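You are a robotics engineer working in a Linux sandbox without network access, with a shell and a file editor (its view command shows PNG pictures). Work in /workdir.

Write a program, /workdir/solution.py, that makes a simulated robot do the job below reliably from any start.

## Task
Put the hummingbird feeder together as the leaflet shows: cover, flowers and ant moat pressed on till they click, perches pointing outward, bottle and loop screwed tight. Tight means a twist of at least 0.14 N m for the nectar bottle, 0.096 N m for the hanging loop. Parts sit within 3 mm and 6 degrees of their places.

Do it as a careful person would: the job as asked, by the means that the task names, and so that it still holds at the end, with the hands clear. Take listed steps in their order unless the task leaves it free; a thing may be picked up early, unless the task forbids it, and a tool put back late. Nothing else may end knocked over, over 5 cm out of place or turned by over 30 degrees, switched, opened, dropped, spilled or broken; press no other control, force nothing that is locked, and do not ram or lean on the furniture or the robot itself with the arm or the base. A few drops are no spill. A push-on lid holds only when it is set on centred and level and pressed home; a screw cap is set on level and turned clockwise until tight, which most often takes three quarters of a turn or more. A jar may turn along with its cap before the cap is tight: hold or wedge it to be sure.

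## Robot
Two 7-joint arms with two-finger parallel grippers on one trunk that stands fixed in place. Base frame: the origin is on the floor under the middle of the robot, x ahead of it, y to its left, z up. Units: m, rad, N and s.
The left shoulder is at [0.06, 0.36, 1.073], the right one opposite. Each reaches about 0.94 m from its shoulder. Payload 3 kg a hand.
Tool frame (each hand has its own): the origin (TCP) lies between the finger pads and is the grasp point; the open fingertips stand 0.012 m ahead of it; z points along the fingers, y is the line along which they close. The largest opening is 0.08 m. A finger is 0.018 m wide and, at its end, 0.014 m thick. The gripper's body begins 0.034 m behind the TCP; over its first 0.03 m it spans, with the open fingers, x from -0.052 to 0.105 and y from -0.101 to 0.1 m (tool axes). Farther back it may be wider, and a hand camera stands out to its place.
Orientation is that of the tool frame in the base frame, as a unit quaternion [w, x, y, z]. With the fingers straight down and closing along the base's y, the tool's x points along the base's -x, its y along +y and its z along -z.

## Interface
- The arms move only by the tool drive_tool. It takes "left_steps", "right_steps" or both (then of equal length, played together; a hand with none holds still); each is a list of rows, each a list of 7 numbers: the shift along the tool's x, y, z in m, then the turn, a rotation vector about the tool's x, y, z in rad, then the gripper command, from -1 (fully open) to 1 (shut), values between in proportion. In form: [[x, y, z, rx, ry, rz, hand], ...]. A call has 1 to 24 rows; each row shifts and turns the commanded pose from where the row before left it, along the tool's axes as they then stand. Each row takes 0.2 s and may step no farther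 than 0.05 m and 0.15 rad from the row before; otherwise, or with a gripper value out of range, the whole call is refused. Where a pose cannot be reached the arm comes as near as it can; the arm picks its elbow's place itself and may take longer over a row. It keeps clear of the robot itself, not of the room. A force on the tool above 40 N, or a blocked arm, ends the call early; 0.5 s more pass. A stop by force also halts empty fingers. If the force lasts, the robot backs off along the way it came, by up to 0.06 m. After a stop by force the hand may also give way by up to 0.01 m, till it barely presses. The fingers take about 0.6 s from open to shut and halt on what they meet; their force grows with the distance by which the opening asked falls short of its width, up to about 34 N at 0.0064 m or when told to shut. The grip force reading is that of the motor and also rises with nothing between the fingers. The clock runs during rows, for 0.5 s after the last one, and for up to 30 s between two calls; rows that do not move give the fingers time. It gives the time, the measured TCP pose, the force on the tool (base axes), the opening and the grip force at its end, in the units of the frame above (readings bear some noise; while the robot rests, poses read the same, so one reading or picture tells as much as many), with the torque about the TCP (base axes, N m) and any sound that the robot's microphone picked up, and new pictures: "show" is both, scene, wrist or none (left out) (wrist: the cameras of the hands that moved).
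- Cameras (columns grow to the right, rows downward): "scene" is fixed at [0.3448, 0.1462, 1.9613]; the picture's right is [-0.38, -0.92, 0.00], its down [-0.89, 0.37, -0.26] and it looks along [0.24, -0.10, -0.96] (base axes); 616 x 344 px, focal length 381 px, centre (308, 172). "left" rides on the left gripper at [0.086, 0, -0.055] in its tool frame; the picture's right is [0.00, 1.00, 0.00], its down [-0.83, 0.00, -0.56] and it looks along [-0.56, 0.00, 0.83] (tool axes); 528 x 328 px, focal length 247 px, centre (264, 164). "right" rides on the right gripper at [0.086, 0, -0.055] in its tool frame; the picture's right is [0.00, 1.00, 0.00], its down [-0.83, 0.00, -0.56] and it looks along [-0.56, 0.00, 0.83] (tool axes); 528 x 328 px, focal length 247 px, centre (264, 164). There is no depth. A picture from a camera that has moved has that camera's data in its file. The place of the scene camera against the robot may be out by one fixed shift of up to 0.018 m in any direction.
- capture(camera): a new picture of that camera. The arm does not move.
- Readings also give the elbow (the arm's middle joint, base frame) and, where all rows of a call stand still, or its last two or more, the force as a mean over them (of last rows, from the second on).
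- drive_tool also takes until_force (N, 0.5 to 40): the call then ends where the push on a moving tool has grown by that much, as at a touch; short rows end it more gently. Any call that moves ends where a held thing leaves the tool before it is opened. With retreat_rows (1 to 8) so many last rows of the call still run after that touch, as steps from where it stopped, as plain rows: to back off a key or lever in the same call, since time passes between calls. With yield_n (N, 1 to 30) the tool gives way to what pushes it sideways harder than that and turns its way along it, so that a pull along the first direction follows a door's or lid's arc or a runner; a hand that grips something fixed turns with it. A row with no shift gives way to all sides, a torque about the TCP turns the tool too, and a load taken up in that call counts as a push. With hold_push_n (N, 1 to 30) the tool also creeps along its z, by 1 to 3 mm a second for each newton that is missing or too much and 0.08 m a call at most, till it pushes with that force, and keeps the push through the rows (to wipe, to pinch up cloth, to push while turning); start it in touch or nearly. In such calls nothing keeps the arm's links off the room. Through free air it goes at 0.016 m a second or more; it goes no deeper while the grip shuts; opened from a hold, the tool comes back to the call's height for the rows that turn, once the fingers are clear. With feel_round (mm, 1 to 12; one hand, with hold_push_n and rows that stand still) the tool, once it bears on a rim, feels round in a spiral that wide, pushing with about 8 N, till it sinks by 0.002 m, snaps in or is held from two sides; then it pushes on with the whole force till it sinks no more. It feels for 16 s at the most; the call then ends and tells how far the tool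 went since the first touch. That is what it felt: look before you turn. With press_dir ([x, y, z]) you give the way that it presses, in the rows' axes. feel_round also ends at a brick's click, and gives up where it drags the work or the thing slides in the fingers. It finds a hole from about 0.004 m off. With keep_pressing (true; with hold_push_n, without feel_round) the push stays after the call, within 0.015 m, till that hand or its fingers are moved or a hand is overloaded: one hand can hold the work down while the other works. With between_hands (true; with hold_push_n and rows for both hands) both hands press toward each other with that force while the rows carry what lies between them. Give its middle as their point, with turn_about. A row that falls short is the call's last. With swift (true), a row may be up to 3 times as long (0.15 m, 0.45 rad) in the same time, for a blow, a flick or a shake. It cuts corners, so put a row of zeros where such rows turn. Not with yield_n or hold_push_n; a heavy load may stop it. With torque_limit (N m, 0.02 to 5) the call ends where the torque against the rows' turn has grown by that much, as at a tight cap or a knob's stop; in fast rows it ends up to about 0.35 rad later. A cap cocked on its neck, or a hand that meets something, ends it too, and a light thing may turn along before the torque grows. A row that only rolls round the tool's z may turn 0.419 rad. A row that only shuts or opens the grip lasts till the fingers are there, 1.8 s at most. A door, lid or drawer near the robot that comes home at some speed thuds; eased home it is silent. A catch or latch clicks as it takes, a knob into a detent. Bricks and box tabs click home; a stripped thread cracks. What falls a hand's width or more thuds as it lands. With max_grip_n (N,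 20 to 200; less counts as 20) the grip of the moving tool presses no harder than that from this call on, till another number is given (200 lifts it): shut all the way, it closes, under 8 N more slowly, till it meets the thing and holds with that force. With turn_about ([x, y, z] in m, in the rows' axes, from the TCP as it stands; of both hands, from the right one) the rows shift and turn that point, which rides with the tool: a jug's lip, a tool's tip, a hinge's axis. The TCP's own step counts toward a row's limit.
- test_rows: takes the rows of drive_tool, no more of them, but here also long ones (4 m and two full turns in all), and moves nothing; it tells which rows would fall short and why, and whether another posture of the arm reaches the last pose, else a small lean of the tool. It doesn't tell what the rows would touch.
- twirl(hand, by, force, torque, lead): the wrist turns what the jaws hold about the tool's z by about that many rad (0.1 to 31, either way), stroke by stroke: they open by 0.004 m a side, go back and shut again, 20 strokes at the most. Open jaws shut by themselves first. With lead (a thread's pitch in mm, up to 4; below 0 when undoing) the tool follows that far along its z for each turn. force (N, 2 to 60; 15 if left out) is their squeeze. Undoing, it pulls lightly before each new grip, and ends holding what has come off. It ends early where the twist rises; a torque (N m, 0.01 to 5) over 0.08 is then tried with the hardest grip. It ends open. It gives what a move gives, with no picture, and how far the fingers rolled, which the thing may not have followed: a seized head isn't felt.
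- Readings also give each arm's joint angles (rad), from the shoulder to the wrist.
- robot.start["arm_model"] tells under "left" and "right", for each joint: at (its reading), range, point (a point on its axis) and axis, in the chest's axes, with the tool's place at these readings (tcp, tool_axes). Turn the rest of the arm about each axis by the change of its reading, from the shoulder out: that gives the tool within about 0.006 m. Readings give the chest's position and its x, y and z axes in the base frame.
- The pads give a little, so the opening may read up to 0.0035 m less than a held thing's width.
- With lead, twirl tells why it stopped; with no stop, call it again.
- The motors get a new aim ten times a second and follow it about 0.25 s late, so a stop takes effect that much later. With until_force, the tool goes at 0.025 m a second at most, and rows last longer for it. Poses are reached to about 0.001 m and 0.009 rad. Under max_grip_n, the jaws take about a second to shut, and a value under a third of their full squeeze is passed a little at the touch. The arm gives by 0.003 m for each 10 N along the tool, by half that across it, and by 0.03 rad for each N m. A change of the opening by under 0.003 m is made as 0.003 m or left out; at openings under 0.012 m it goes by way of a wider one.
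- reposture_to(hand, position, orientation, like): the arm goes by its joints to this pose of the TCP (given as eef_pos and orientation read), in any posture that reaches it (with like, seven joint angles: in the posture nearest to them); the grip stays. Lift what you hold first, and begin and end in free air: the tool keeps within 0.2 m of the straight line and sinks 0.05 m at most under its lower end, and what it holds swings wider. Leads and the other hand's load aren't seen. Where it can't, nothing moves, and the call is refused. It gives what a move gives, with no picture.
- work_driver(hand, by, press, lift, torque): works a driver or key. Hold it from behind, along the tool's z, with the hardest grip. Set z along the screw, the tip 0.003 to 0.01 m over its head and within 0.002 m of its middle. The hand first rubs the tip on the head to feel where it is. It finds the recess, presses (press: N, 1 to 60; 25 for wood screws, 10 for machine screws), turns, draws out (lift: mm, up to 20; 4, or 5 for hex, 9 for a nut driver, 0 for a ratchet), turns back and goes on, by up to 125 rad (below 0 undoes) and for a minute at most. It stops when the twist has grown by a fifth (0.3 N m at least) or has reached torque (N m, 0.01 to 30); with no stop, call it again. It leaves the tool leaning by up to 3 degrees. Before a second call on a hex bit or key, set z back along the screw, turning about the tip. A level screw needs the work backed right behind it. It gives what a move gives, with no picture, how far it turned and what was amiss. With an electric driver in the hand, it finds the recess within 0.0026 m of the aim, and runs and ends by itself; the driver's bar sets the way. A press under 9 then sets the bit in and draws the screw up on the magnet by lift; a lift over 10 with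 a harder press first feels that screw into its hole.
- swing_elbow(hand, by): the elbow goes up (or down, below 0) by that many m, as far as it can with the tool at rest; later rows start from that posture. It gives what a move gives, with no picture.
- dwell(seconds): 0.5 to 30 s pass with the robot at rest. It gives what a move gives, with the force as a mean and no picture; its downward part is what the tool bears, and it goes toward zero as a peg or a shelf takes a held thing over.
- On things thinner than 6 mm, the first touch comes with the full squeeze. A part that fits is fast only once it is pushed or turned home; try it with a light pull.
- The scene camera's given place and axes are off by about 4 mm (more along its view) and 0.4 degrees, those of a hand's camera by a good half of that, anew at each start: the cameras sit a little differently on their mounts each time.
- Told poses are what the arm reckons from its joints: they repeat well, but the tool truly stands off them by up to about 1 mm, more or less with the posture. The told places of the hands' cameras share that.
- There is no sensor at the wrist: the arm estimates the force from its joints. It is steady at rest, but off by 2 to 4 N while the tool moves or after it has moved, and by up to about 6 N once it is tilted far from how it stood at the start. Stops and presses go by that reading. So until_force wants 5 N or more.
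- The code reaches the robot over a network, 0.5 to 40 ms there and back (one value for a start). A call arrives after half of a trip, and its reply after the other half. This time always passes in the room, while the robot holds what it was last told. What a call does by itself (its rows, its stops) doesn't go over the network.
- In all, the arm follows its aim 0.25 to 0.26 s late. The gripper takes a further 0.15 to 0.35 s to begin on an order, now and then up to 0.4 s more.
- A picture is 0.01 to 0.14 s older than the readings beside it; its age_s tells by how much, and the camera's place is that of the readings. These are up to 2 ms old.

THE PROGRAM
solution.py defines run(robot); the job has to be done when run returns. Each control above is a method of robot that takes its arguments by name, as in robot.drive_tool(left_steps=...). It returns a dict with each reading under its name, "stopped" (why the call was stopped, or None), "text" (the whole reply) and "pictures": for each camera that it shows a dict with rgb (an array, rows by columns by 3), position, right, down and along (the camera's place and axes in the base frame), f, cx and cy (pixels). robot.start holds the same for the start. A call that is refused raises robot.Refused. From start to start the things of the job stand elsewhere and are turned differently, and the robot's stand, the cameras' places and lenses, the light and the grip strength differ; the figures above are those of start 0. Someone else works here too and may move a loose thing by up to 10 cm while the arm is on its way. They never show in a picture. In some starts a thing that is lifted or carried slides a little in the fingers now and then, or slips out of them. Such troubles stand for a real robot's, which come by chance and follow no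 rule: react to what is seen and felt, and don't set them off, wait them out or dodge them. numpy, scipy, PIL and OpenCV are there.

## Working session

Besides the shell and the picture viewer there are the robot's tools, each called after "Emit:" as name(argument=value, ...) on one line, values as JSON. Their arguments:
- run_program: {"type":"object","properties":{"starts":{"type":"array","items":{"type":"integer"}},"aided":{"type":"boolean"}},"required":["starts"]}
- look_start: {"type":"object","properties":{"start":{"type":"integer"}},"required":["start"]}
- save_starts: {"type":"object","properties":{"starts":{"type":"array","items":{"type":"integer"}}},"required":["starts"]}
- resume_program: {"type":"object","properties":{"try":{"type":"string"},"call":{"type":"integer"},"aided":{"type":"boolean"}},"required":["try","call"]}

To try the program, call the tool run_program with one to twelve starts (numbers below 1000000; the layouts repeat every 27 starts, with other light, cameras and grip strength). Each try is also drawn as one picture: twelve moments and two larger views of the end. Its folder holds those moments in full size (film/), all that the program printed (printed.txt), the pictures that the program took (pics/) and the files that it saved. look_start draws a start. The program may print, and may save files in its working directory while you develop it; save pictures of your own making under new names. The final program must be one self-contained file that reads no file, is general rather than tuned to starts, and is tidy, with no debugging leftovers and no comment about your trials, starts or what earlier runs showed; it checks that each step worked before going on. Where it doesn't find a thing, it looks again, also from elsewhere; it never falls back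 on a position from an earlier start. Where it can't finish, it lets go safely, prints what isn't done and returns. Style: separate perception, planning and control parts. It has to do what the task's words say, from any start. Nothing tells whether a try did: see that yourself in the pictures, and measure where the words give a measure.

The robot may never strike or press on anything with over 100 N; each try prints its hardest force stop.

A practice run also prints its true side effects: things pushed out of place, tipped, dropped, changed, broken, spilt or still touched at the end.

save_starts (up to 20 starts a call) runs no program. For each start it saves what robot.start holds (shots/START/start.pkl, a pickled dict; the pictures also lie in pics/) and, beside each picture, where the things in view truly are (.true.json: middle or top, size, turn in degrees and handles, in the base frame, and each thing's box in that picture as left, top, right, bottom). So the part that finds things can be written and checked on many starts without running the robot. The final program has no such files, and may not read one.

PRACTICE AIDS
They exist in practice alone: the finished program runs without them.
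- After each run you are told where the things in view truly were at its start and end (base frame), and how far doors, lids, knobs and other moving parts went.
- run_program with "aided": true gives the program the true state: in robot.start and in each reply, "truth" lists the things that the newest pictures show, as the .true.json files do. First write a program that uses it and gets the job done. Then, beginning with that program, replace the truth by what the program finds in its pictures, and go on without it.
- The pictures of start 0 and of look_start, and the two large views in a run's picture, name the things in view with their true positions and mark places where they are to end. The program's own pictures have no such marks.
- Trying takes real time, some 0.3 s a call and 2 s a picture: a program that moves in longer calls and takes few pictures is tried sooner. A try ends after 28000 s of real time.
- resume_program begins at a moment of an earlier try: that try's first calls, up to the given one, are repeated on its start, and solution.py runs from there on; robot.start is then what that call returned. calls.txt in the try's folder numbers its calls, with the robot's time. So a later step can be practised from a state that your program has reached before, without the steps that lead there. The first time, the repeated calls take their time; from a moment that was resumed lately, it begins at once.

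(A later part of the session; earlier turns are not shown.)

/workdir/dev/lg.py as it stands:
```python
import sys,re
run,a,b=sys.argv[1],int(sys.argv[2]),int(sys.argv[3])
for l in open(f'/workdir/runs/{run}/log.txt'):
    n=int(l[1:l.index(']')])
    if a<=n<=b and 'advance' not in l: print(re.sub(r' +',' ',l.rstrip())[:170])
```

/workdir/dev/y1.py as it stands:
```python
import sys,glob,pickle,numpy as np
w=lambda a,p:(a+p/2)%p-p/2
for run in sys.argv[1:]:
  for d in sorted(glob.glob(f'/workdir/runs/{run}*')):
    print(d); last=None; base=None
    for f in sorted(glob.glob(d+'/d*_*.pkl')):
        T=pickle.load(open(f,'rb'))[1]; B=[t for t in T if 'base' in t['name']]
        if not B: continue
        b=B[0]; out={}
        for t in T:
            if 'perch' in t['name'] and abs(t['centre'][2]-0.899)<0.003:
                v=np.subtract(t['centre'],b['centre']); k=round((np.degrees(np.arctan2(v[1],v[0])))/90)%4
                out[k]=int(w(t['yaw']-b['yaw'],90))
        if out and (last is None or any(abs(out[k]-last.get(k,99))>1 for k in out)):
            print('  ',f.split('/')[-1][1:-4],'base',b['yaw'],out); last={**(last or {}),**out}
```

```bash
cd /workdir/dev && python lg.py 043_start42 820 965 | grep -v screw | cut -c1-150; python y1.py 043_start42 | tail -30
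```

```text
[822] feeder base turn -0.7 [ 0.6482 -0.0041 0.89 ] err [0.2 1.9 4.8] yaw -0.4 tilt 0/0 0.82/340
[830] feeder base turn 0.5 [ 0.6482 -0.0045 0.89 ] err [0.2 0.5 4.8] yaw 0.1 tilt 0/0 0.76/390
[832] feeder base turn -0.0 [ 0.6482 -0.0045 0.89 ] err [0.2 0.5 4.8] yaw 0.0 tilt 0/0 0.80/396
[834] feeder base turn -0.1 [ 0.6479 -0.0043 0.89 ] err [-0.1 1.7 4.8] yaw -0.0 tilt 0/0 0.83/382
[836] feeder base turn -0.3 [ 0.6479 -0.0048 0.89 ] err [-0.1 1.2 4.8] yaw -0.3 tilt 0/0 0.80/394
[838] feeder base turn -0.0 [ 0.6476 -0.005 0.89 ] err [-0.4 1. 4.8] yaw -0.4 tilt 0/0 0.86/378
[843] feeder base turn -0.8 [ 0.6479 -0.0047 0.89 ] err [-0.1 1.3 4.8] yaw -1.1 tilt 0/0 0.79/343
[851] feeder base turn -10.7 [ 0.6485 -0.0044 0.89 ] err [0.5 1.6 4.8] yaw -0.9 tilt 0/0 0.78/384
[853] feeder base turn -9.7 [ 0.6484 -0.0048 0.89 ] err [0.4 1.2 4.8] yaw -0.6 tilt 0/0 0.75/388
[856] TRIM [ 0.604 -0.064 0.896] skew 1.0
[859] feeder base turn 0.2 [ 0.6477 -0.0046 0.89 ] err [-0.3 1.4 4.8] yaw -0.3 tilt 0/0 0.63/473
[859] confirm err [0.2 0.8 5.3] yaw -0.4 tilt 0/0 rel 4.9 0.72/157
[862] feeder base turn -0.5 [ 0.6472 -0.0067 0.89 ] err [-0.8 -0.7 4.8] yaw -0.8 tilt 0/0 0.62/186
[862] confirm err [ 0.1 -0. 5.3] yaw -0.5 tilt 0/0 rel 5.4 0.75/134
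[869] nudge True -4.9 right 0.001
[872] feeder base turn 0.4 [ 0.6475 -0.0048 0.89 ] err [-0.5 1.2 4.8] yaw -0.4 tilt 0/0 0.63/460
[872] confirm err [-0.5 0.6 5.3] yaw -0.5 tilt 0/0 rel 1.0 0.66/160
[872] trimmed skew 1.0
[872] TRIM [0.693 0.054 0.896] skew 0.9
[876] feeder base turn 0.2 [ 0.6484 -0.0044 0.89 ] err [0.4 1.6 4.8] yaw -0.2 tilt 0/0 0.74/371
[876] confirm err [0.6 1.6 5.3] yaw 1.5 tilt 0/0 rel 1.7 0.83/122
[876] trimmed skew 1.7
[876] TRIM [0.59 0.04 0.896] skew 0.3
[879] feeder base turn -0.4 [ 0.6467 -0.0038 0.89 ] err [-1.3 2.2 4.8] yaw -0.6 tilt 0/0 0.68/302
[879] confirm err [-0.8 1.9 5.3] yaw -0.4 tilt 0/0 rel 3.3 0.92/137
[881] call swing_elbow left [ 0.2 -0.7 -0.3 2.4 -0.2 1.3 0. ]
[884] feeder base turn 0.8 [ 0.6484 -0.0056 0.89 ] err [0.4 0.4 4.8] yaw 0.2 tilt 0/0 0.73/209
[884] confirm err [-0. 0.3 5.3] yaw -0.8 tilt 0/0 rel 2.1 0.86/146
[891] nudge True -3.3 left 0.08
[895] feeder base turn -1.0 [ 0.647 -0.0044 0.89 ] err [-1. 1.6 4.8] yaw -0.8 tilt 0/0 0.67/313
[895] confirm err [-0.4 1.2 5.3] yaw -0.3 tilt 0/0 rel -1.5 0.99/134
[895] trimmed skew -1.5
[895] TRIM [ 0.603 -0.063 0.896] skew 1.0
[897] feeder base turn 0.4 [ 0.6476 -0.0044 0.89 ] err [-0.4 1.6 4.8] yaw -0.4 tilt 0/0 0.64/453
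[897] confirm err [-0.3 0.9 5.3] yaw -0.4 tilt 0/0 rel 1.0 0.71/159
[897] trimmed skew 1.0
[897] TRIM [0.692 0.054 0.896] skew 1.7
[901] feeder base turn 0.3 [ 0.6487 -0.0048 0.89 ] err [0.7 1.2 4.8] yaw -0.1 tilt 0/0 0.78/380
[901] confirm err [-0.1 1.3 5.3] yaw 1.0 tilt 0/0 rel 1.2 0.83/122
[901] trimmed skew 1.2
[901] TRIM [ 0.709 -0.051 0.896] skew -3.4
[903] feeder base turn -0.4 [ 0.6484 -0.0053 0.89 ] err [0.4 0.7 4.8] yaw -0.6 tilt 0/0 0.60/249
[903] ! confirm the perch is not seen in its place 0.14/124
[903] ! trim the perch is not seen in its place
[903] SETBACK the perch is not seen in its place
[924] stock top 0.890 per[ 0.75 -0.01]
[936] inspect perch 6 askew False fitted False [ 0.746 -0.01 0.896] lean 0 err [0. 0.8 5.3] yaw 0.4 tilt 0/0 0.94/582 0.94/582 0.45/604
[936] MOVE right perch lay cost 3.1 [ 0.746 -0.01 ] -> [ 0.736 -0.07 ] pitch 20 t2241
[938] measure perch err [-0.2 1. 5.3] yaw 0.7 tilt 0/0 0.92/169
[943] press 6 0.4 False
[943] slide from [ 0.7083 -0.048 0.9213] True
[944] slid to [ 0.709 -0.108 0.9208] [-0.1, 3.7, 7.3]
[960] inspect perch 6 askew False fitted False [ 0.747 -0.07 0.896] lean 0 err [-0.2 1. 5.3] yaw -0.5 tilt 0/0 0.97/684 0.64/683 0.64/685
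[960] SETBACK no arm can get the perch to its place
/workdir/runs/043_start42
   0064_stock base -110.0 {2: 36}
   0428_feeder base -94.0 {3: 1}
   0451_feeder base -94.0 {3: 1, 1: 1}
   0472_feeder base -94.0 {3: 1, 1: 1, 2: 0}
   0495_feeder base -92.0 {3: 1, 1: 1, 2: 1, 0: -1}
   0519_feeder base -92.0 {3: 0, 1: -5, 2: 0}
   0753_feeder base -106.0 {3: 4, 1: -2, 2: 0}
   0853_feeder base -127.0 {3: 5, 1: 1, 2: 3}
   0872_feeder base -127.0 {3: 1, 1: 0, 2: 3}
   0895_feeder base -127.0 {3: 1, 1: 0, 2: -2}
```

```bash
cd /workdir/dev && python lg.py 043_start39 160 175;  python lg.py 043_start39 255 270; python lg.py 043_start39 320 333; echo; python lg.py 043_start39 860 918 | cut -c1-150
```

```text
[160] held [ 0. -0. -0.] [ 0. 0. -0.] w 0.0137 err [-0.8 0.4 3.8] yaw 0.1 tilt 0/5 0.00/54
[160] feeder base turn 0.3 [ 0.5619 -0.0937 0.884 ] err [-0.1 0.3 -1.1] yaw 0.2 tilt 0/0 0.83/171
[165] press 6 16.3 False
[166] press 9 5.4 False
[167] text ['the left tool went since the first touch: [-0.0024, 0.0011, -0.0006]']
[167] search z 0.9091 False
[170] held [0. 0. 0.] [-0. 0. -0.] w 0.0137 err [-0.3 0.4 3.6] yaw 0.4 tilt 0/5 0.14/57
[170] ! measure_feeder the feeder is not where it was 0.16/173
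[170] ! carry_out the feeder is not where it was
[170] SETBACK the feeder is not where it was
[257] measure perch err [ 4.1 2.4 -6.7] yaw 0.6 tilt 0/0 0.63/158
[257] MOVE left perch seat cost 0.6 [ 0.594 -0.053] -> [0.58 0.415] pitch 0 t659
[259] measure perch err [-2.8 -1.4 -6.7] yaw 0.5 tilt 0/0 0.65/168
[268] held [-1.1 0.4 -1.4] [ 0. 0.4 -0.7] w 0.0151 err [-1.4 -3.7 -6.1] yaw -0.3 tilt 1/0 0.67/189
[268] ! measure_feeder the feeder is not where it was 0.07/240
[268] ! carry_out the feeder is not where it was
[268] SETBACK the feeder is not where it was
[321] measure perch err [ 1.1 -1.8 -6.7] yaw 0.3 tilt 0/0 0.77/173
[331] held [-1.5 -0.3 -1.7] [ 0. 0.8 -0.2] w 0.0151 err [-2.3 2.7 -5.5] yaw -0.1 tilt 1/3 0.69/197
[331] ! measure_feeder the feeder is not where it was 0.01/202
[331] ! carry_out the feeder is not where it was
[331] SETBACK the feeder is not where it was

[866] screw 15 z 1.0776 F 13.3
[867] feeder base turn -8.5 [ 0.7522 -0.215 0.8841] err [ 0.2 0. -1. ] yaw 0.4 tilt 0/0 0.78/345
[868] screw 15 z 1.0776 F 15.9
[869] feeder base turn -9.5 [ 0.7526 -0.215 0.8841] err [-0.4 -0. -1. ] yaw -0.1 tilt 0/0 0.84/337
[870] screw 15 z 1.0776 F 15.3
[871] feeder base turn -8.6 [ 0.7525 -0.2154 0.8841] err [ 0.5 -0.4 -1. ] yaw -0.8 tilt 0/0 0.82/362
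[872] screw 15 z 1.0775 F 15.2
[873] feeder base turn -8.2 [ 0.752 -0.2152 0.8841] err [ 0. -0.2 -1. ] yaw -0.9 tilt 0/0 0.87/350
[874] screw 15 z 1.0775 F 16.0
[875] feeder base turn -8.5 [ 0.752 -0.2151 0.8841] err [ 0. -0.1 -1. ] yaw -1.4 tilt 0/0 0.77/362
[876] screw 15 z 1.0774 F 16.2
[877] feeder base turn -8.5 [ 0.7514 -0.2158 0.8841] err [ 0.4 -0.8 -1. ] yaw -0.9 tilt 0/0 0.76/351
[880] TRIM [ 0.692 -0.173 0.89 ] skew -0.9
[883] feeder base turn 0.1 [ 0.7508 -0.2147 0.8841] err [-1.2 0.3 -1. ] yaw -0.8 tilt 0/0 0.69/224
[883] confirm err [-0.7 -0.4 -0.6] yaw 1.0 tilt 0/0 rel 3.8 0.86/127
[886] feeder base turn 0.2 [ 0.7512 -0.2148 0.8841] err [-0.8 0.2 -1. ] yaw -0.5 tilt 0/0 0.68/204
[886] confirm err [-1. -0.3 -0.6] yaw 0.7 tilt 0/0 rel 3.3 0.83/135
[893] nudge True -3.8 right 0.08
[896] feeder base turn -0.3 [ 0.7505 -0.214 0.8841] err [-1.5 1. -1. ] yaw -0.8 tilt 0/0 0.68/230
[896] confirm err [-0.6 -0.1 -0.6] yaw 0.2 tilt 0/0 rel -1.0 0.89/129
[896] trimmed skew -1.0
[896] TRIM [ 0.795 -0.154 0.89 ] skew -0.5
[899] feeder base turn -0.0 [ 0.7513 -0.2153 0.8841] err [-0.7 -0.3 -1. ] yaw -0.8 tilt 0/0 0.78/242
[899] confirm err [-0.1 0. -0.6] yaw 0.6 tilt 0/0 rel 5.5 0.78/91
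[899] nudge False -5.5 right 0.08
[899] trimmed skew 5.5
[901] feeder base turn -0.2 [ 0.7519 -0.2154 0.8841] err [-0.1 -0.4 -1. ] yaw -1.0 tilt 0/0 0.88/321
[901] feeder moat turn -0.0 [ 0.752 -0.2162 1.0236] err [-0. -1.2 -0.9] yaw -0.1 tilt 0/0 0.63/165
[901] confirm err [-0. -1.2 -1.8] yaw 1.5 tilt 0/0 rel 39.5 0.52/148
[908] screw 15 z 1.0781 F 16.7
[909] feeder base turn -9.5 [ 0.753 -0.2152 0.8841] err [ 0. -0.2 -1. ] yaw -1.5 tilt 0/0 0.78/345
[912] TRIM [ 0.702 -0.165 0.89 ] skew -1.0
[915] feeder base turn 0.1 [ 0.7528 -0.2143 0.8841] err [-0.2 0.7 -1. ] yaw -0.4 tilt 0/0 0.62/250
[915] confirm err [-0.1 0.1 -0.6] yaw 1.0 tilt 0/0 rel 0.4 0.91/127
[915] trimmed skew 0.4
[915] TRIM [ 0.804 -0.161 0.89 ] skew 5.5
[917] feeder base turn 0.4 [ 0.752 -0.2147 0.8841] err [-1. 0.3 -1. ] yaw 0.0 tilt 0/0 0.73/314
[917] confirm err [-1.8 0.4 -0.6] yaw -0.1 tilt 0/0 rel 4.9 1.00/44
[917] nudge False -4.9 right 0.08
[917] trimmed skew 4.9
[917] SETBACK no arm can turn the loop
```

```bash
cd /workdir/dev && python lg.py 043_start39 1 420 | grep -v "press\|text" | cut -c1-170
```

```text
[17] stock top 0.884 bas[ 0.66 -0.29] per[0.62 0.19] per[0.64 0.09] per[ 0.81 -0.23] per[0.62 0.31] cov[ 0.55 -0.02] flo[0.6 0.25] flo[0.54 0.16] flo[0.55 0.1 ] flo[0.55 
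[17] MOVE right cover lay cost 0.0 [ 0.547 -0.023] -> [ 0.54 -0.387] pitch 0 t105
[33] measure base err [ 1.6 -0.9 -1.1] yaw 0.1 tilt 0/0 0.92/356
[33] calib right True [-2.3 -0.3 -1. ] [-1.6 4.8 -2.1] top 0.8858 0.89/2669
[33] MOVE right cover lay cost 0.0 [ 0.547 -0.023] -> [ 0.54 -0.387] pitch 0 t146
[36] measure cover err [ 4.1 12.8 0. ] yaw -0.1 tilt 0/0 1.00/293
[42] ! carry_out something is in the way at the cover
[42] SETBACK something is in the way at the cover
[56] call swing_elbow right [ 0.2 -0.7 -0.3 2.4 -0.2 1.4 0. ]
[64] stock top 0.884 bas[ 0.66 -0.29] per[0.62 0.19] per[0.64 0.09] per[ 0.81 -0.23] per[0.61 0.31] cov[ 0.53 -0.07] flo[0.6 0.25] flo[0.54 0.16] flo[0.55 0.1 ] flo[0.54 
[72] inspect cover 4 askew False fitted False [ 0.529 -0.075 0.892] lean 0 err [-0. -0.8 0. ] yaw 2.8 tilt 0/0 1.00/1049 1.00/1046 1.00/1046
[72] MOVE right cover lay cost 0.0 [ 0.529 -0.075] -> [ 0.54 -0.387] pitch 0 t211
[75] measure cover err [-0.4 -0.7 0. ] yaw 0.4 tilt 0/0 1.00/300
[91] measure cover err [-1.1 0.3 0. ] yaw 0.4 tilt 0/0 1.00/249
[91] MOVE right base seat cost 0.0 [ 0.656 -0.289] -> [ 0.564 -0.092] pitch 0 t250
[93] measure base err [ 0.4 -0.5 -1.1] yaw 0.4 tilt 0/0 0.80/349
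[109] feeder base turn -2.1 [ 0.5617 -0.0943 0.884 ] err [-0.3 -0.3 -1.1] yaw 0.0 tilt 0/0 0.96/333
[109] confirm err [-0.3 -0.3 -1.1] yaw 0.0 tilt 0/0 rel 0.0 0.97/332
[109] MOVE right perch seat cost 0.9 [ 0.811 -0.24 ] -> [ 0.559 -0.168] pitch 10 t281
[112] measure perch err [-0.4 0.6 -0.7] yaw -0.3 tilt 0/0 0.99/173
[120] held [ 0.4 -0.5 0.4] [-0.1 -0.1 -0.5] w 0.0137 err [-0.2 -0.7 -1.6] yaw 1.2 tilt 0/0 0.94/193
[120] feeder base turn -0.2 [ 0.5614 -0.0941 0.884 ] err [-0.6 -0.1 -1.1] yaw -0.2 tilt 0/0 0.76/213
[129] feeder base turn 0.0 [ 0.5609 -0.0939 0.884 ] err [-1.1 0.1 -1.1] yaw -0.2 tilt 0/0 0.83/176
[129] confirm err [-0.5 -0.9 -0.7] yaw -0.1 tilt 0/0 rel -0.9 0.67/156
[129] MOVE left perch seat cost 1.0 [0.614 0.312] -> [ 0.487 -0.091] pitch 0 t331
[143] call swing_elbow left [ 0.2 0.5 0.5 1.7 0.4 1. -1.8]
[147] feeder base turn 0.1 [ 0.5605 -0.0932 0.884 ] err [-1.5 0.8 -1.1] yaw -0.1 tilt 0/0 0.83/326
[147] calib left True [-0.2 -0.2 0.8] [-4.6 -5.7 -2.2] top 0.8850 0.89/2562
[147] MOVE left perch seat cost 1.0 [0.614 0.312] -> [ 0.487 -0.091] pitch 0 t360
[150] measure perch err [ 0.2 -0.7 -0.7] yaw -0.0 tilt 0/0 1.00/143
[160] held [ 0. -0. -0.] [ 0. 0. -0.] w 0.0137 err [-0.8 0.4 3.8] yaw 0.1 tilt 0/5 0.00/54
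[160] feeder base turn 0.3 [ 0.5619 -0.0937 0.884 ] err [-0.1 0.3 -1.1] yaw 0.2 tilt 0/0 0.83/171
[167] search z 0.9091 False
[170] held [0. 0. 0.] [-0. 0. -0.] w 0.0137 err [-0.3 0.4 3.6] yaw 0.4 tilt 0/5 0.14/57
[170] ! measure_feeder the feeder is not where it was 0.16/173
[170] ! carry_out the feeder is not where it was
[170] SETBACK the feeder is not where it was
[194] stock top 0.884 per[0.62 0.19] per[0.64 0.09] cov[ 0.54 -0.39] flo[0.6 0.24] flo[0.54 0.16] flo[0.55 0.1 ] flo[0.55 0.24] bot[ 0.77 -0.46] moa[ 0.63 -0.46] loo[ 0.5
[212] stock top 0.884 per[0.62 0.19] per[0.64 0.09] cov[ 0.54 -0.39] flo[0.6 0.24] flo[0.54 0.16] flo[0.55 0.1 ] flo[0.55 0.24] bot[ 0.78 -0.46] moa[ 0.63 -0.46] loo[ 0.5
[212] strays per[0.615 0.309 0.895]
[221] inspect perch 4 askew False fitted False [0.615 0.309 0.89 ] lean 0 err [-0. -0.8 -6.7] yaw 0.6 tilt 0/0 0.25/417 0.19/501 0.53/521
[221] MOVE left flower lay cost 0.0 [0.546 0.238] -> [0.554 0.033] pitch 0 t595
[223] measure flower err [ 0.1 -1.2 -0.8] yaw -0.1 tilt 0/0 1.00/90
[239] measure flower err [-0.1 -0.9 -0.8] yaw 0.3 tilt 0/0 1.00/100
[239] MOVE left perch lay cost 1.3 [0.615 0.309] -> [ 0.584 -0.057] pitch 0 t624
[241] measure perch err [ 4.2 -3. -6.7] yaw 0.7 tilt 0/0 0.95/109
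[257] measure perch err [ 4.1 2.4 -6.7] yaw 0.6 tilt 0/0 0.63/158
[257] MOVE left perch seat cost 0.6 [ 0.594 -0.053] -> [0.58 0.415] pitch 0 t659
[259] measure perch err [-2.8 -1.4 -6.7] yaw 0.5 tilt 0/0 0.65/168
[268] held [-1.1 0.4 -1.4] [ 0. 0.4 -0.7] w 0.0151 err [-1.4 -3.7 -6.1] yaw -0.3 tilt 1/0 0.67/189
[268] ! measure_feeder the feeder is not where it was 0.07/240
[268] ! carry_out the feeder is not where it was
[268] SETBACK the feeder is not where it was
[292] stock top 0.884 per[0.62 0.18] per[0.64 0.09] per[ 0.59 -0.06] cov[ 0.54 -0.39] flo[0.6 0.24] flo[0.54 0.16] flo[0.55 0.1 ] flo[0.56 0.03] bot[ 0.77 -0.46] moa[ 0.6
[300] inspect perch 4 askew False fitted False [ 0.59 -0.055 0.89 ] lean 0 err [-0.6 -0.6 -6.7] yaw 0.1 tilt 0/0 0.25/423 0.73/530 0.30/508
[300] MOVE right perch lay cost 0.6 [ 0.59 -0.055] -> [ 0.704 -0.147] pitch 0 t757
[302] measure perch err [-3.2 -1.9 -6.7] yaw 0.5 tilt 0/0 0.73/128
[319] measure perch err [ 1.3 -2.4 -6.7] yaw 0.1 tilt 0/0 0.78/191
[319] MOVE right perch seat cost 0.6 [ 0.7 -0.138] -> [ 0.554 -0.162] pitch 0 t809
[321] measure perch err [ 1.1 -1.8 -6.7] yaw 0.3 tilt 0/0 0.77/173
[331] held [-1.5 -0.3 -1.7] [ 0. 0.8 -0.2] w 0.0151 err [-2.3 2.7 -5.5] yaw -0.1 tilt 1/3 0.69/197
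[331] ! measure_feeder the feeder is not where it was 0.01/202
[331] ! carry_out the feeder is not where it was
[331] SETBACK the feeder is not where it was
[349] call swing_elbow right [ 0. -0.6 -0.1 2.4 -0.1 1.3 -0.1]
[357] stock top 0.884 per[0.62 0.19] per[0.64 0.09] cov[ 0.54 -0.39] flo[0.6 0.24] flo[0.54 0.16] flo[0.55 0.1 ] flo[0.55 0.03] bot[ 0.77 -0.46] moa[ 0.63 -0.46] loo[ 0.5
[375] stock top 0.884 per[0.62 0.19] per[0.64 0.09] cov[ 0.54 -0.39] flo[0.55 0.1 ] flo[0.6 0.24] flo[0.54 0.16] flo[0.55 0.03] bot[ 0.77 -0.46] moa[ 0.63 -0.46] loo[ 0.5
[375] strays per[ 0.698 -0.136 0.896]
[383] inspect perch 4 askew True fitted True [ 0.698 -0.136 0.896] lean 0 err [-0.7 -0.3 -0.7] yaw 0.2 tilt 0/0 0.61/512 0.84/522 0.84/522
[383] MOVE left perch lay cost 1.4 [0.618 0.186] -> [ 0.584 -0.057] pitch 0 t977
[387] measure perch err [-0.5 -0.5 -0.7] yaw 0.6 tilt 0/0 0.95/160
[404] measure perch err [ 0.5 -0.8 -0.7] yaw 0.3 tilt 0/0 0.99/175
[404] MOVE right perch seat cost 0.9 [ 0.589 -0.048] -> [ 0.778 -0.273] pitch 0 t1021
[405] call swing_elbow left [ 0.3 0.5 0.4 1.7 -0.3 1. -2.8]
[410] measure perch err [-0.1 -1. -0.7] yaw 0.2 tilt 0/0 0.97/142
[417] held [-0.5 0. -0.4] [ 0. 0.2 -0.3] w 0.0137 err [-0.1 0.5 -0.4] yaw -0.0 tilt 0/0 1.00/54
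[417] feeder base turn -0.4 [ 0.739 -0.2084 0.884 ] err [-1. -0.4 -1.1] yaw 0.3 tilt 0/0 0.92/174
```

```bash
cd /workdir/dev && sed -n 1,430p src/20_perception.py
```

```text
# ======================================================================================
# Perception
# ======================================================================================

class Trouble(Exception):
    """A step that cannot be done as things stand."""


class View:
    """A picture of a hand camera, with the pose of the camera and of the fingers in it."""

    def __init__(self, rgb, focal, centre, camera, fingers):
        self.rgb, self.focal, self.camera, self.fingers = rgb, focal, camera, fingers
        self.centre = np.array(centre) - 0.5
        self.white = np.median(rgb[::4, ::4].reshape(-1, 3), axis=0)

    @property
    def eye(self):
        return self.camera[:3, 3]

    def local(self, points):
        return (points - self.eye) @ self.camera[:3, :3]

    def project(self, points):
        local = self.local(points)
        return local[..., :2] / np.maximum(local[..., 2:], 0.005) * self.focal + self.centre

    def rays(self, pixels):
        return np.c_[(pixels - self.centre) / self.focal, np.ones(len(pixels))] @ self.camera[:3, :3].T

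    def at_height(self, pixels, height):
        rays = self.rays(pixels)
        return self.eye + rays * ((height - self.eye[2]) / np.minimum(rays[:, 2:], -1e-3))

    def shows(self, pixels, border=2):
        return ((pixels >= border) & (pixels < np.array(self.rgb.shape[1::-1]) - 1 - border)).all(axis=-1)

    def silhouette(self, shape):
        """Pixels that span what lies in front of the camera of a convex shape."""
        depth = self.local(shape)[:, 2:] - 0.02
        front = depth[:, 0] > 0
        a, b, depth_a, depth_b = shape[front, None], shape[~front], depth[front, None], depth[~front]
        cuts = a + (b - a) * depth_a / (depth_a - depth_b)
        return self.project(np.vstack([shape[front], cuts.reshape(-1, 3)]))

    def mask(self, shapes, grow=0):
        return fill(self.rgb.shape[:2], [self.silhouette(shape) for shape in shapes], grow)

    @cached_property
    def finger_mask(self):
        return self.mask(self.fingers, grow=2)

    def sees(self, point, top):
        column, row = pixel = self.project(point).round().astype(int)
        return self.shows(pixel, 10) and not (self.finger_mask | self.mask([top.leaflet]))[row, column]

    def balance_on(self, top):
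        """Takes the colour of the top as white."""
        pixels = self.project(top.free_points)
        pixels = pixels[self.shows(pixels)].round().astype(int)
        pixels = pixels[~self.finger_mask[pixels[:, 1], pixels[:, 0]]]
        colours = self.rgb[pixels[:, 1], pixels[:, 0]].astype(float)
        colours = colours[colours.min(axis=1, initial=255) > 0.55 * colours.max(axis=1, initial=0)]
        if len(colours) > 30:
            self.white = np.median(colours, axis=0)
            self.__dict__.pop("balanced", None)

    @cached_property
    def balanced(self):
        return cv2.GaussianBlur(self.rgb.astype(np.float32), (0, 0), 0.6) / np.maximum(self.white, 1).astype(np.float32)


def fill(size, polygons, grow=0):
    """The mask of the convex hulls of some sets of pixels."""
    mask = np.zeros(size, np.uint8)
    for pixels in filter(len, polygons):
        corners = np.round(np.clip(pixels, -8000, 8000) * 16).astype(np.int32)
        cv2.fillConvexPoly(mask, cv2.convexHull(corners), 1, cv2.LINE_8, 4)
    if grow:
        mask = cv2.dilate(mask, disc(grow))
    return mask.astype(bool)


def disc(radius):
    return cv2.getStructuringElement(cv2.MORPH_ELLIPSE, (2 * radius + 1,) * 2)


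def sample(image, pixels):
    pixels = pixels.astype(np.float32)
    return cv2.remap(image, pixels[..., 0], pixels[..., 1], cv2.INTER_LINEAR, borderMode=cv2.BORDER_REPLICATE)


def contrast(colours, colour):
    """A measure that is higher on a thing of this colour than beside it."""
    r, g, b = np.moveaxis(colours, -1, 0)
    if colour == "black":
        return colours.min(axis=-1) - 2 * colours.max(axis=-1)
    return {"red": r - g, "yellow": g - b, "green": 0.5 * g - r, "clear": 2.5 * b - 1.5 * r}[colour]


def hue_maps(image):
    """For red, yellow and green: from -1 where the image is not of that colour to 1 where it is."""
    r, g, b = cv2.split(image)
    redness, yellowness = (r - g) / (r + g + 0.08), (g - b) / (g + b + 0.08)
    maps = {"red": redness - 0.40, "green": -redness - 0.14,
            "yellow": np.minimum(yellowness - 0.33, 0.16 - np.abs(redness - 0.08))}
    return {colour: np.clip(value / 0.07, -1, 1) for colour, value in maps.items()}


# ---------------------------------------------------------------- the top and the leaflet

LEAFLET_WIDTH, LEAFLET_HEIGHT = 0.42, 0.27


class Top:
    """The top of the dresser: a level rectangle with a wall behind it and the leaflet on it."""

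    WALL_GAP = 0.012

    def __init__(self, pose, depth, width, leaflet):
        self.pose = pose                    # at the front right corner, x to the back, y to the left
        self.size = np.array([depth, width])
        self.leaflet = leaflet              # the corners of the sheet, foot first

    @property
    def height(self):
        return self.pose[2, 3]

    def local(self, points):
        return (points - self.pose[:3, 3]) @ self.pose[:3, :3]

    def inset(self, points):
        """How far points lie within the edges."""
        local = self.local(points)[..., :2]
        return np.minimum(local, self.size - local).min(axis=-1)

    def leaflet_gap(self, points):
        """How far points lie from the part of the top that the leaflet stands over."""
        corners, local = self.local(self.leaflet)[:, :2], self.local(points)[..., :2]
        return np.linalg.norm(local - np.clip(local, corners.min(axis=0), corners.max(axis=0)), axis=-1)

    def grid(self, step):
        xs, ys = (np.arange(step, size, step) for size in self.size)
        return moved(self.pose, box(xs, ys, (0,)))

    @cached_property
    def free_points(self):
        points = self.grid(0.01)
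        return points[self.leaflet_gap(points) > 0.01]

    @cached_property
    def leaflet_cloud(self):
        """Points on the sheet, on the plate that it stands on and about the prop behind its middle."""
        foot_a, foot_b, head_b, head_a = self.leaflet
        sheet = np.linspace(np.linspace(foot_a, foot_b, 43), np.linspace(head_a, head_b, 43), 34)
        plate = sheet * (1, 1, 0) + (self.height + 0.002) * Z
        prop = np.linspace(plate, sheet, 16)[:, :, 8:-8]
        return np.vstack([points.reshape(-1, 3) for points in (sheet, plate, prop[:, :, [0, -1]], prop[:, -1])])


def triangulate_marks(views):
    """Points in space whose marks are recognised in two views."""
    finder, matcher = cv2.SIFT_create(contrastThreshold=0.02), cv2.BFMatcher()
    marks = [finder.detectAndCompute(cv2.cvtColor(view.rgb, cv2.COLOR_RGB2GRAY), (~view.finger_mask).astype(np.uint8))
             for view in views]
    points = [np.zeros((0, 3))]
    for (a, (keys_a, codes_a)), (b, (keys_b, codes_b)) in itertools.combinations(zip(views, marks), 2):
        if min(len(keys_a), len(keys_b)) < 3 or np.linalg.norm(a.eye - b.eye) < 0.08:
            continue
        pairs = [m for m, second in matcher.knnMatch(codes_a, codes_b, 2) if m.distance < 0.8 * second.distance]
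        if not pairs:
            continue
        rays_a = a.rays(np.array([keys_a[m.queryIdx].pt for m in pairs]))
        rays_b = b.rays(np.array([keys_b[m.trainIdx].pt for m in pairs]))
        across = np.cross(rays_a, rays_b)
        size = np.maximum((across ** 2).sum(axis=1), 1e-9)
        depth = (np.cross(b.eye - a.eye, rays_b) * across).sum(axis=1) / size
        miss = np.abs(across @ (b.eye - a.eye)) / np.sqrt(size)
        points.append((a.eye + rays_a * depth[:, None])[(miss < 0.006) & (depth > 0.1) & (depth < 1)])
    return np.vstack(points)


def brightness(views, points, hiding=()):
    """For each view the logarithm of the blue channel at a grid of points; not a number where they are unseen."""
    layers = []
    for view in views:
        pixels = view.project(points)
        hidden = sample((view.finger_mask | view.mask(hiding)).astype(np.float32), pixels) > 0
        layers.append(np.where(view.shows(pixels) & ~hidden, np.log(sample(view.balanced[..., 2], pixels) + 0.05), np.nan))
    return np.array(layers)


def fall_profile(layers, axis):
    """The mean fall of brightness along an axis of the grid, across each of its inner lines."""
    fall = np.moveaxis(layers, axis + 1, 0)
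    fall = np.clip(fall[:-2] - fall[2:], -0.6, 0.6)
    return np.nansum(fall, axis=(1, 2)) / (np.isfinite(fall).sum(axis=(1, 2)) + 40)


def find_sheet_plane(views):
    """A point and the normal of the leaning plane that holds the most marks: that of the leaflet."""
    points = triangulate_marks(views)
    best = np.zeros(len(points), bool)
    for a, b, c in np.random.default_rng(0).choice(points, (1500, 3)) if len(points) else ():
        normal = unit(np.cross(b - a, c - a))
        near = np.abs((points - a) @ normal) < 0.006
        if 0.3 < abs(normal[2]) < 0.9 and near.sum() > best.sum():
            best = near
    if best.sum() < 20:
        raise Trouble("the leaflet is not in sight")
    middle = points[best].mean(axis=0)
    return middle, np.linalg.svd(points[best] - middle, full_matrices=False)[2][2]


def find_top_height(views, middle, normal):
    """The height at which the yellow and green specks of different views fall on each other, off the leaflet's plane."""
    specks = []
    for view in views:
        maps = hue_maps(view.balanced)
        mask = ((maps["yellow"] > 0) | (maps["green"] > 0)) & ~view.finger_mask
        _, _, stats, centres = cv2.connectedComponentsWithStats(mask.astype(np.uint8))
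        specks.append(centres[1:][stats[1:, cv2.CC_STAT_AREA] > 25])
    heights = np.arange(0.5, min(view.eye[2] for view in views) - 0.15, 0.002)
    votes = np.zeros(len(heights))
    for k, height in enumerate(heights):
        points = [view.at_height(pixels, height) for view, pixels in zip(views, specks)]
        points = [some[np.abs((some - middle) @ normal) > 0.015] for some in points]
        for a, b in itertools.combinations(points, 2):
            votes[k] += np.exp(-((a[:, None] - b) ** 2).sum(axis=2) / 0.006 ** 2).sum()
    if votes.max() < 4:
        raise Trouble("the parts are not in sight")
    return heights[votes.argmax()] - 0.010


def find_leaflet(views, height, middle, normal):
    """The corners of the leaning sheet in its plane, a little oversize."""
    across = unit(np.cross(Z, normal))
    upward = np.cross(normal, across)
    middle = middle + upward * (height - middle[2]) / upward[2]
    sideways, slope = np.arange(-0.45, 0.45, 0.004), LEAFLET_HEIGHT / upward[2]
    points = middle + sideways[:, None, None] * across + np.linspace(0.1, 0.9, 30)[:, None] * slope * upward
    falls = np.abs(fall_profile(brightness(views, points), 0))
    span = round(LEAFLET_WIDTH / 0.004)
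    falls = np.convolve(falls, np.ones(3), "same")
    side = sideways[(falls[:-span] + falls[span:]).argmax() + 1]
    return np.array([middle + (side + s) * across + u * upward for s, u in (
        (-0.004, 0), (LEAFLET_WIDTH + 0.004, 0), (LEAFLET_WIDTH + 0.004, slope), (-0.004, slope))])


def find_top(views):
    """The top, whose edges are the first steps to the dark band on the way out from its middle."""
    plane = find_sheet_plane(views)
    height = find_top_height(views, *plane)
    leaflet = find_leaflet(views, height, *plane)
    foot = leaflet[:2].mean(axis=0)
    step, xs, ys = 0.003, np.arange(-0.5, 0.5, 0.003), np.arange(-1.0, 1.0, 0.003)

    def steps(yaw):
        points = moved(frame(foot) @ turn(Z, yaw), box(xs, ys, (0,)))
        return brightness(views, points.reshape(len(xs), len(ys), 3), [leaflet])

    def edge(falls, places, start, way):
        order = np.arange(len(falls))[::way]
        order = order[(places[order + 1] - start) * way > 0]
        strong = way * falls[order] > 0.5 * (way * falls[order]).max()
        first = order[strong.argmax():][:4]
        return places[first[(way * falls[first]).argmax()] + 1]

    lean = azimuth(leaflet[3] - leaflet[0])
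    near = np.abs(ys - np.clip(ys, -0.4, 0.1)) == 0
    yaw = max(lean + np.arange(-3, 3.1, 1.0), key=lambda a: -fall_profile(steps(a)[:, :, near], 0).min())
    layers = steps(yaw)
    front = edge(fall_profile(layers[:, :, near], 0), xs, -0.02, -1)
    falls = fall_profile(layers[:, (xs > front + 0.01) & (xs < -0.01)], 1)
    right, left = edge(falls, ys, 0, -1), edge(falls, ys, 0, 1)
    back = edge(fall_profile(layers[:, :, (ys > right + 0.01) & (ys < left - 0.01)], 0), xs, 0.05, 1)
    pose = frame(foot) @ turn(Z, yaw) @ frame((front, right, 0))
    return Top(pose, back - front + step, left - right, leaflet)


# ---------------------------------------------------------------- finding parts on the top

Match = namedtuple("Match", "score area seen shift")
Sighting = namedtuple("Sighting", "kind pose score quality weight")


class Plan:
    """A view thrown onto the plane of the top, with a map for each colour. Unseen ground counts as 0."""

    STEP, BORDER = 0.0015, 0.12

    def __init__(self, view, top, hiding=()):
        self.view, self.top = view, top
        xs, ys = (np.arange(-self.BORDER, size + self.BORDER, self.STEP) for size in top.size)
        points = moved(top.pose, np.stack(np.meshgrid(xs, ys, [0.0]), axis=-1)[:, :, 0])
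        pixels = view.project(points)
        hidden = view.finger_mask | view.mask([top.leaflet, *hiding], grow=2)
        self.seen = view.shows(pixels) & (sample(hidden.astype(np.float32), pixels) == 0)
        self.on_top = self.seen & (top.inset(points) > 0.003)
        image = sample(view.balanced, pixels)
        self.maps = {colour: cv2.dilate(value, np.ones((3, 3))) for colour, value in hue_maps(image).items()}
        coloured = cv2.dilate(np.maximum.reduce(list(self.maps.values())), disc(1)) > 0
        light = np.where(self.on_top, image.max(axis=2), 0)
        ground = cv2.morphologyEx(light, cv2.MORPH_CLOSE, np.ones((31, 31), np.uint8))
        self.maps["black"] = np.clip((0.55 - light / (ground + 0.01)) / 0.1, -1, 1) * (self.on_top & ~coloured)
        self.maps["clear"] = self._clear_map(image, coloured)
        self.maps = {colour: (value * self.seen).astype(np.float32) for colour, value in self.maps.items()}

    def _clear_map(self, image, coloured):
        """The bottle is bluer than the ground about it."""
        r, _, b = cv2.split(cv2.GaussianBlur(image, (0, 0), 1.5))
        blue = (b - r) / (b + r + 0.08)
        weight = (self.on_top & ~coloured & (b > 0.4)).astype(np.float32)
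        ground = 0
        for _ in range(3):
            ground = cv2.blur(blue * weight, (161, 161)) / (cv2.blur(weight, (161, 161)) + 1e-4)
            weight *= blue - ground < 0.02
        return np.where(coloured, -0.3, np.clip((blue - ground - 0.02) / 0.02, -1, 1))

    def cells(self, points):
        """Where points appear in the plan."""
        eye = self.view.eye
        scale = (self.top.height - eye[2]) / np.minimum(points[:, 2:] - eye[2], -0.005)
        return (self.top.local(eye + (points - eye) * scale)[:, :2] + self.BORDER) / self.STEP

    def point(self, cell, height):
        ground = moved(self.top.pose, np.append(np.asarray(cell) * self.STEP - self.BORDER, 0))
        return ground + (self.view.eye - ground) * height / (self.view.eye[2] - self.top.height)

    def cover(self, parts, grow=0):
        return fill(self.seen.shape, [self.cells(solid.points) for part in parts for solid in part.solids()], grow)

    def match(self, parts, slack):
        """How well parts agree with the maps at their best shift within the slack."""
        solids = [solid for part in parts for solid in part.solids() if solid.colour in self.maps]
        solids.sort(key=lambda solid: solid.points.mean(axis=0) @ (Z + 0.02 * (self.view.eye - parts[0].position)))
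        cells = [self.cells(solid.points) for solid in solids]
        low = np.floor(np.vstack(cells).min(axis=0)).astype(int) - 4
        size = np.ceil(np.vstack(cells).max(axis=0)).astype(int) - low + 5
        if size.max() > 400:
            return Match(0, 1, 0, np.zeros(3))
        labels, colours = np.zeros(size[::-1], np.uint8), sorted({solid.colour for solid in solids})
        for solid, corners in zip(solids, cells):
            labels[fill(labels.shape, [corners - low])] = colours.index(solid.colour) + 1
        surround = cv2.dilate(labels, disc(4)) > cv2.dilate(labels, disc(1)) * 255.0
        slack = round(slack / self.STEP)
        score = seen = 0
        for label, colour in enumerate(colours, 1):
            stencil = (labels == label).astype(np.float32)
            image = window(self.maps[colour], low - slack, size + 2 * slack)
            emphasis = 3 if colour != parts[0].kind.colour and len(parts) == 1 else 1
            score = score + emphasis * cv2.matchTemplate(image, stencil, cv2.TM_CCORR)
            score = score - cv2.matchTemplate(np.maximum(image, 0), surround.astype(np.float32), cv2.TM_CCORR)
            seen = seen + cv2.matchTemplate((image != 0).astype(np.float32), stencil, cv2.TM_CCORR)
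        row, column = np.unravel_index(score.argmax(), score.shape)
        rise = np.mean([solid.points[:, 2].mean() for solid in solids]) - self.top.height
        shift = self.point((column, row), rise) - self.point((slack, slack), rise)
        return Match(float(score[row, column]), np.count_nonzero(labels), float(seen[row, column]), shift)

    def blot_out(self, parts):
        """Takes parts that are accounted for out of the maps."""
        covered = self.cover(parts, grow=2)
        for value in self.maps.values():
            value[covered] = np.minimum(value[covered], -0.3)

    def patches(self, colour):
        """The points of the top under the patches of a colour."""
        mask = (self.maps[colour] > 0).astype(np.uint8)
        if colour == "clear":
            mask = cv2.morphologyEx(cv2.morphologyEx(mask, cv2.MORPH_CLOSE, disc(3)), cv2.MORPH_OPEN, disc(6))
        count, labels, _, centres = cv2.connectedComponentsWithStats(cv2.dilate(mask, disc(2)))
        areas = np.bincount(labels.ravel(), mask.ravel(), count) * self.STEP ** 2
        least, height = {"red": (20e-4, 0.014), "clear": (12e-4, 0.028), "green": (6e-4, 0.012),
                         "yellow": (1.5e-4, 0.009), "black": (1.2e-4, 0.007)}[colour]
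        points = [self.point(centre, height) - height * Z for centre, area in zip(centres[1:], areas[1:]) if area > least]
        return [point for point in points if self.top.inset(point) > -0.01]

    def identify(self, parts, spot, slack, span):
        """The best sighting near a spot of some parts that belong together, turned within a span."""
        origin = parts[0].spot

        def attempt(angle):
            motion = frame(spot) @ turn(Z, angle) @ frame(-origin)
            match = self.match([Part(part.kind, motion @ part.pose) for part in parts], slack)
            return match.score, angle, match, shifted(motion @ parts[0].pose, match.shift)

        step = min(20 if len(parts) == 1 else 10, span / 8)
        best = max(map(attempt, np.arange(-span / 2, span / 2, step) if span else [0]), key=lambda item: item[0])
        if span:
            best = max(best, *map(attempt, best[1] + step * np.array([-0.5, -0.25, 0.25, 0.5])), key=lambda item: item[0])
        score, _, match, pose = best
        weight = score / match.area / np.linalg.norm(pose[:3, 3] - self.view.eye) ** 0.5
        return Sighting(parts[0].kind, pose, score, score / max(match.seen, 0.5 * match.area), weight)

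    def sightings(self):
        """The parts that the view shows."""
        found = []
        for colour in ("red", "green", "yellow", "black", "clear"):
            for spot in self.patches(colour):
                sighting = max((self.identify([Part(kind, kind.rest)], spot, 0.008 + 0.35 * kind.radius, kind.symmetry)
                                for kind in KINDS if kind.colour == colour), key=lambda item: item.score)
                part = Part(sighting.kind, sighting.pose)
                if sighting.quality > 0.2 and colour == "clear":
                    support = fit_outlines([self.view], [part], [], part.footing, reaches=(5, 3, 2)).support
                    sighting = sighting._replace(weight=sighting.weight * (2 * support) ** 2)
                if sighting.quality > 0.2:
                    found.append(sighting)
                    self.blot_out([part])
        return found


def window(image, low, size):
    """A cut-out of an image, zero beyond its borders."""
    shift = np.array([[1, 0, -low[0]], [0, 1, -low[1]]], np.float32)
    return cv2.warpAffine(image, shift, tuple(int(n) for n in size), flags=cv2.INTER_NEAREST)


def merge(sightings, wanted):
    """Parts from the sightings of several views: of each kind up to the wanted number, the best supported first."""
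    groups = []
    for sighting in sorted(sightings, key=lambda item: -item.weight):
        spot = Part(sighting.kind, sighting.pose).middle
        near = [group for centre, group in groups if group[0].kind.colour == sighting.kind.colour
                and apart(centre, spot) < max(0.02, 0.7 * sighting.kind.radius)]
        if near:
            near[0].append(sighting)
        else:
            groups.append((spot, [sighting]))
    votes = []
    for _, group in groups:
```

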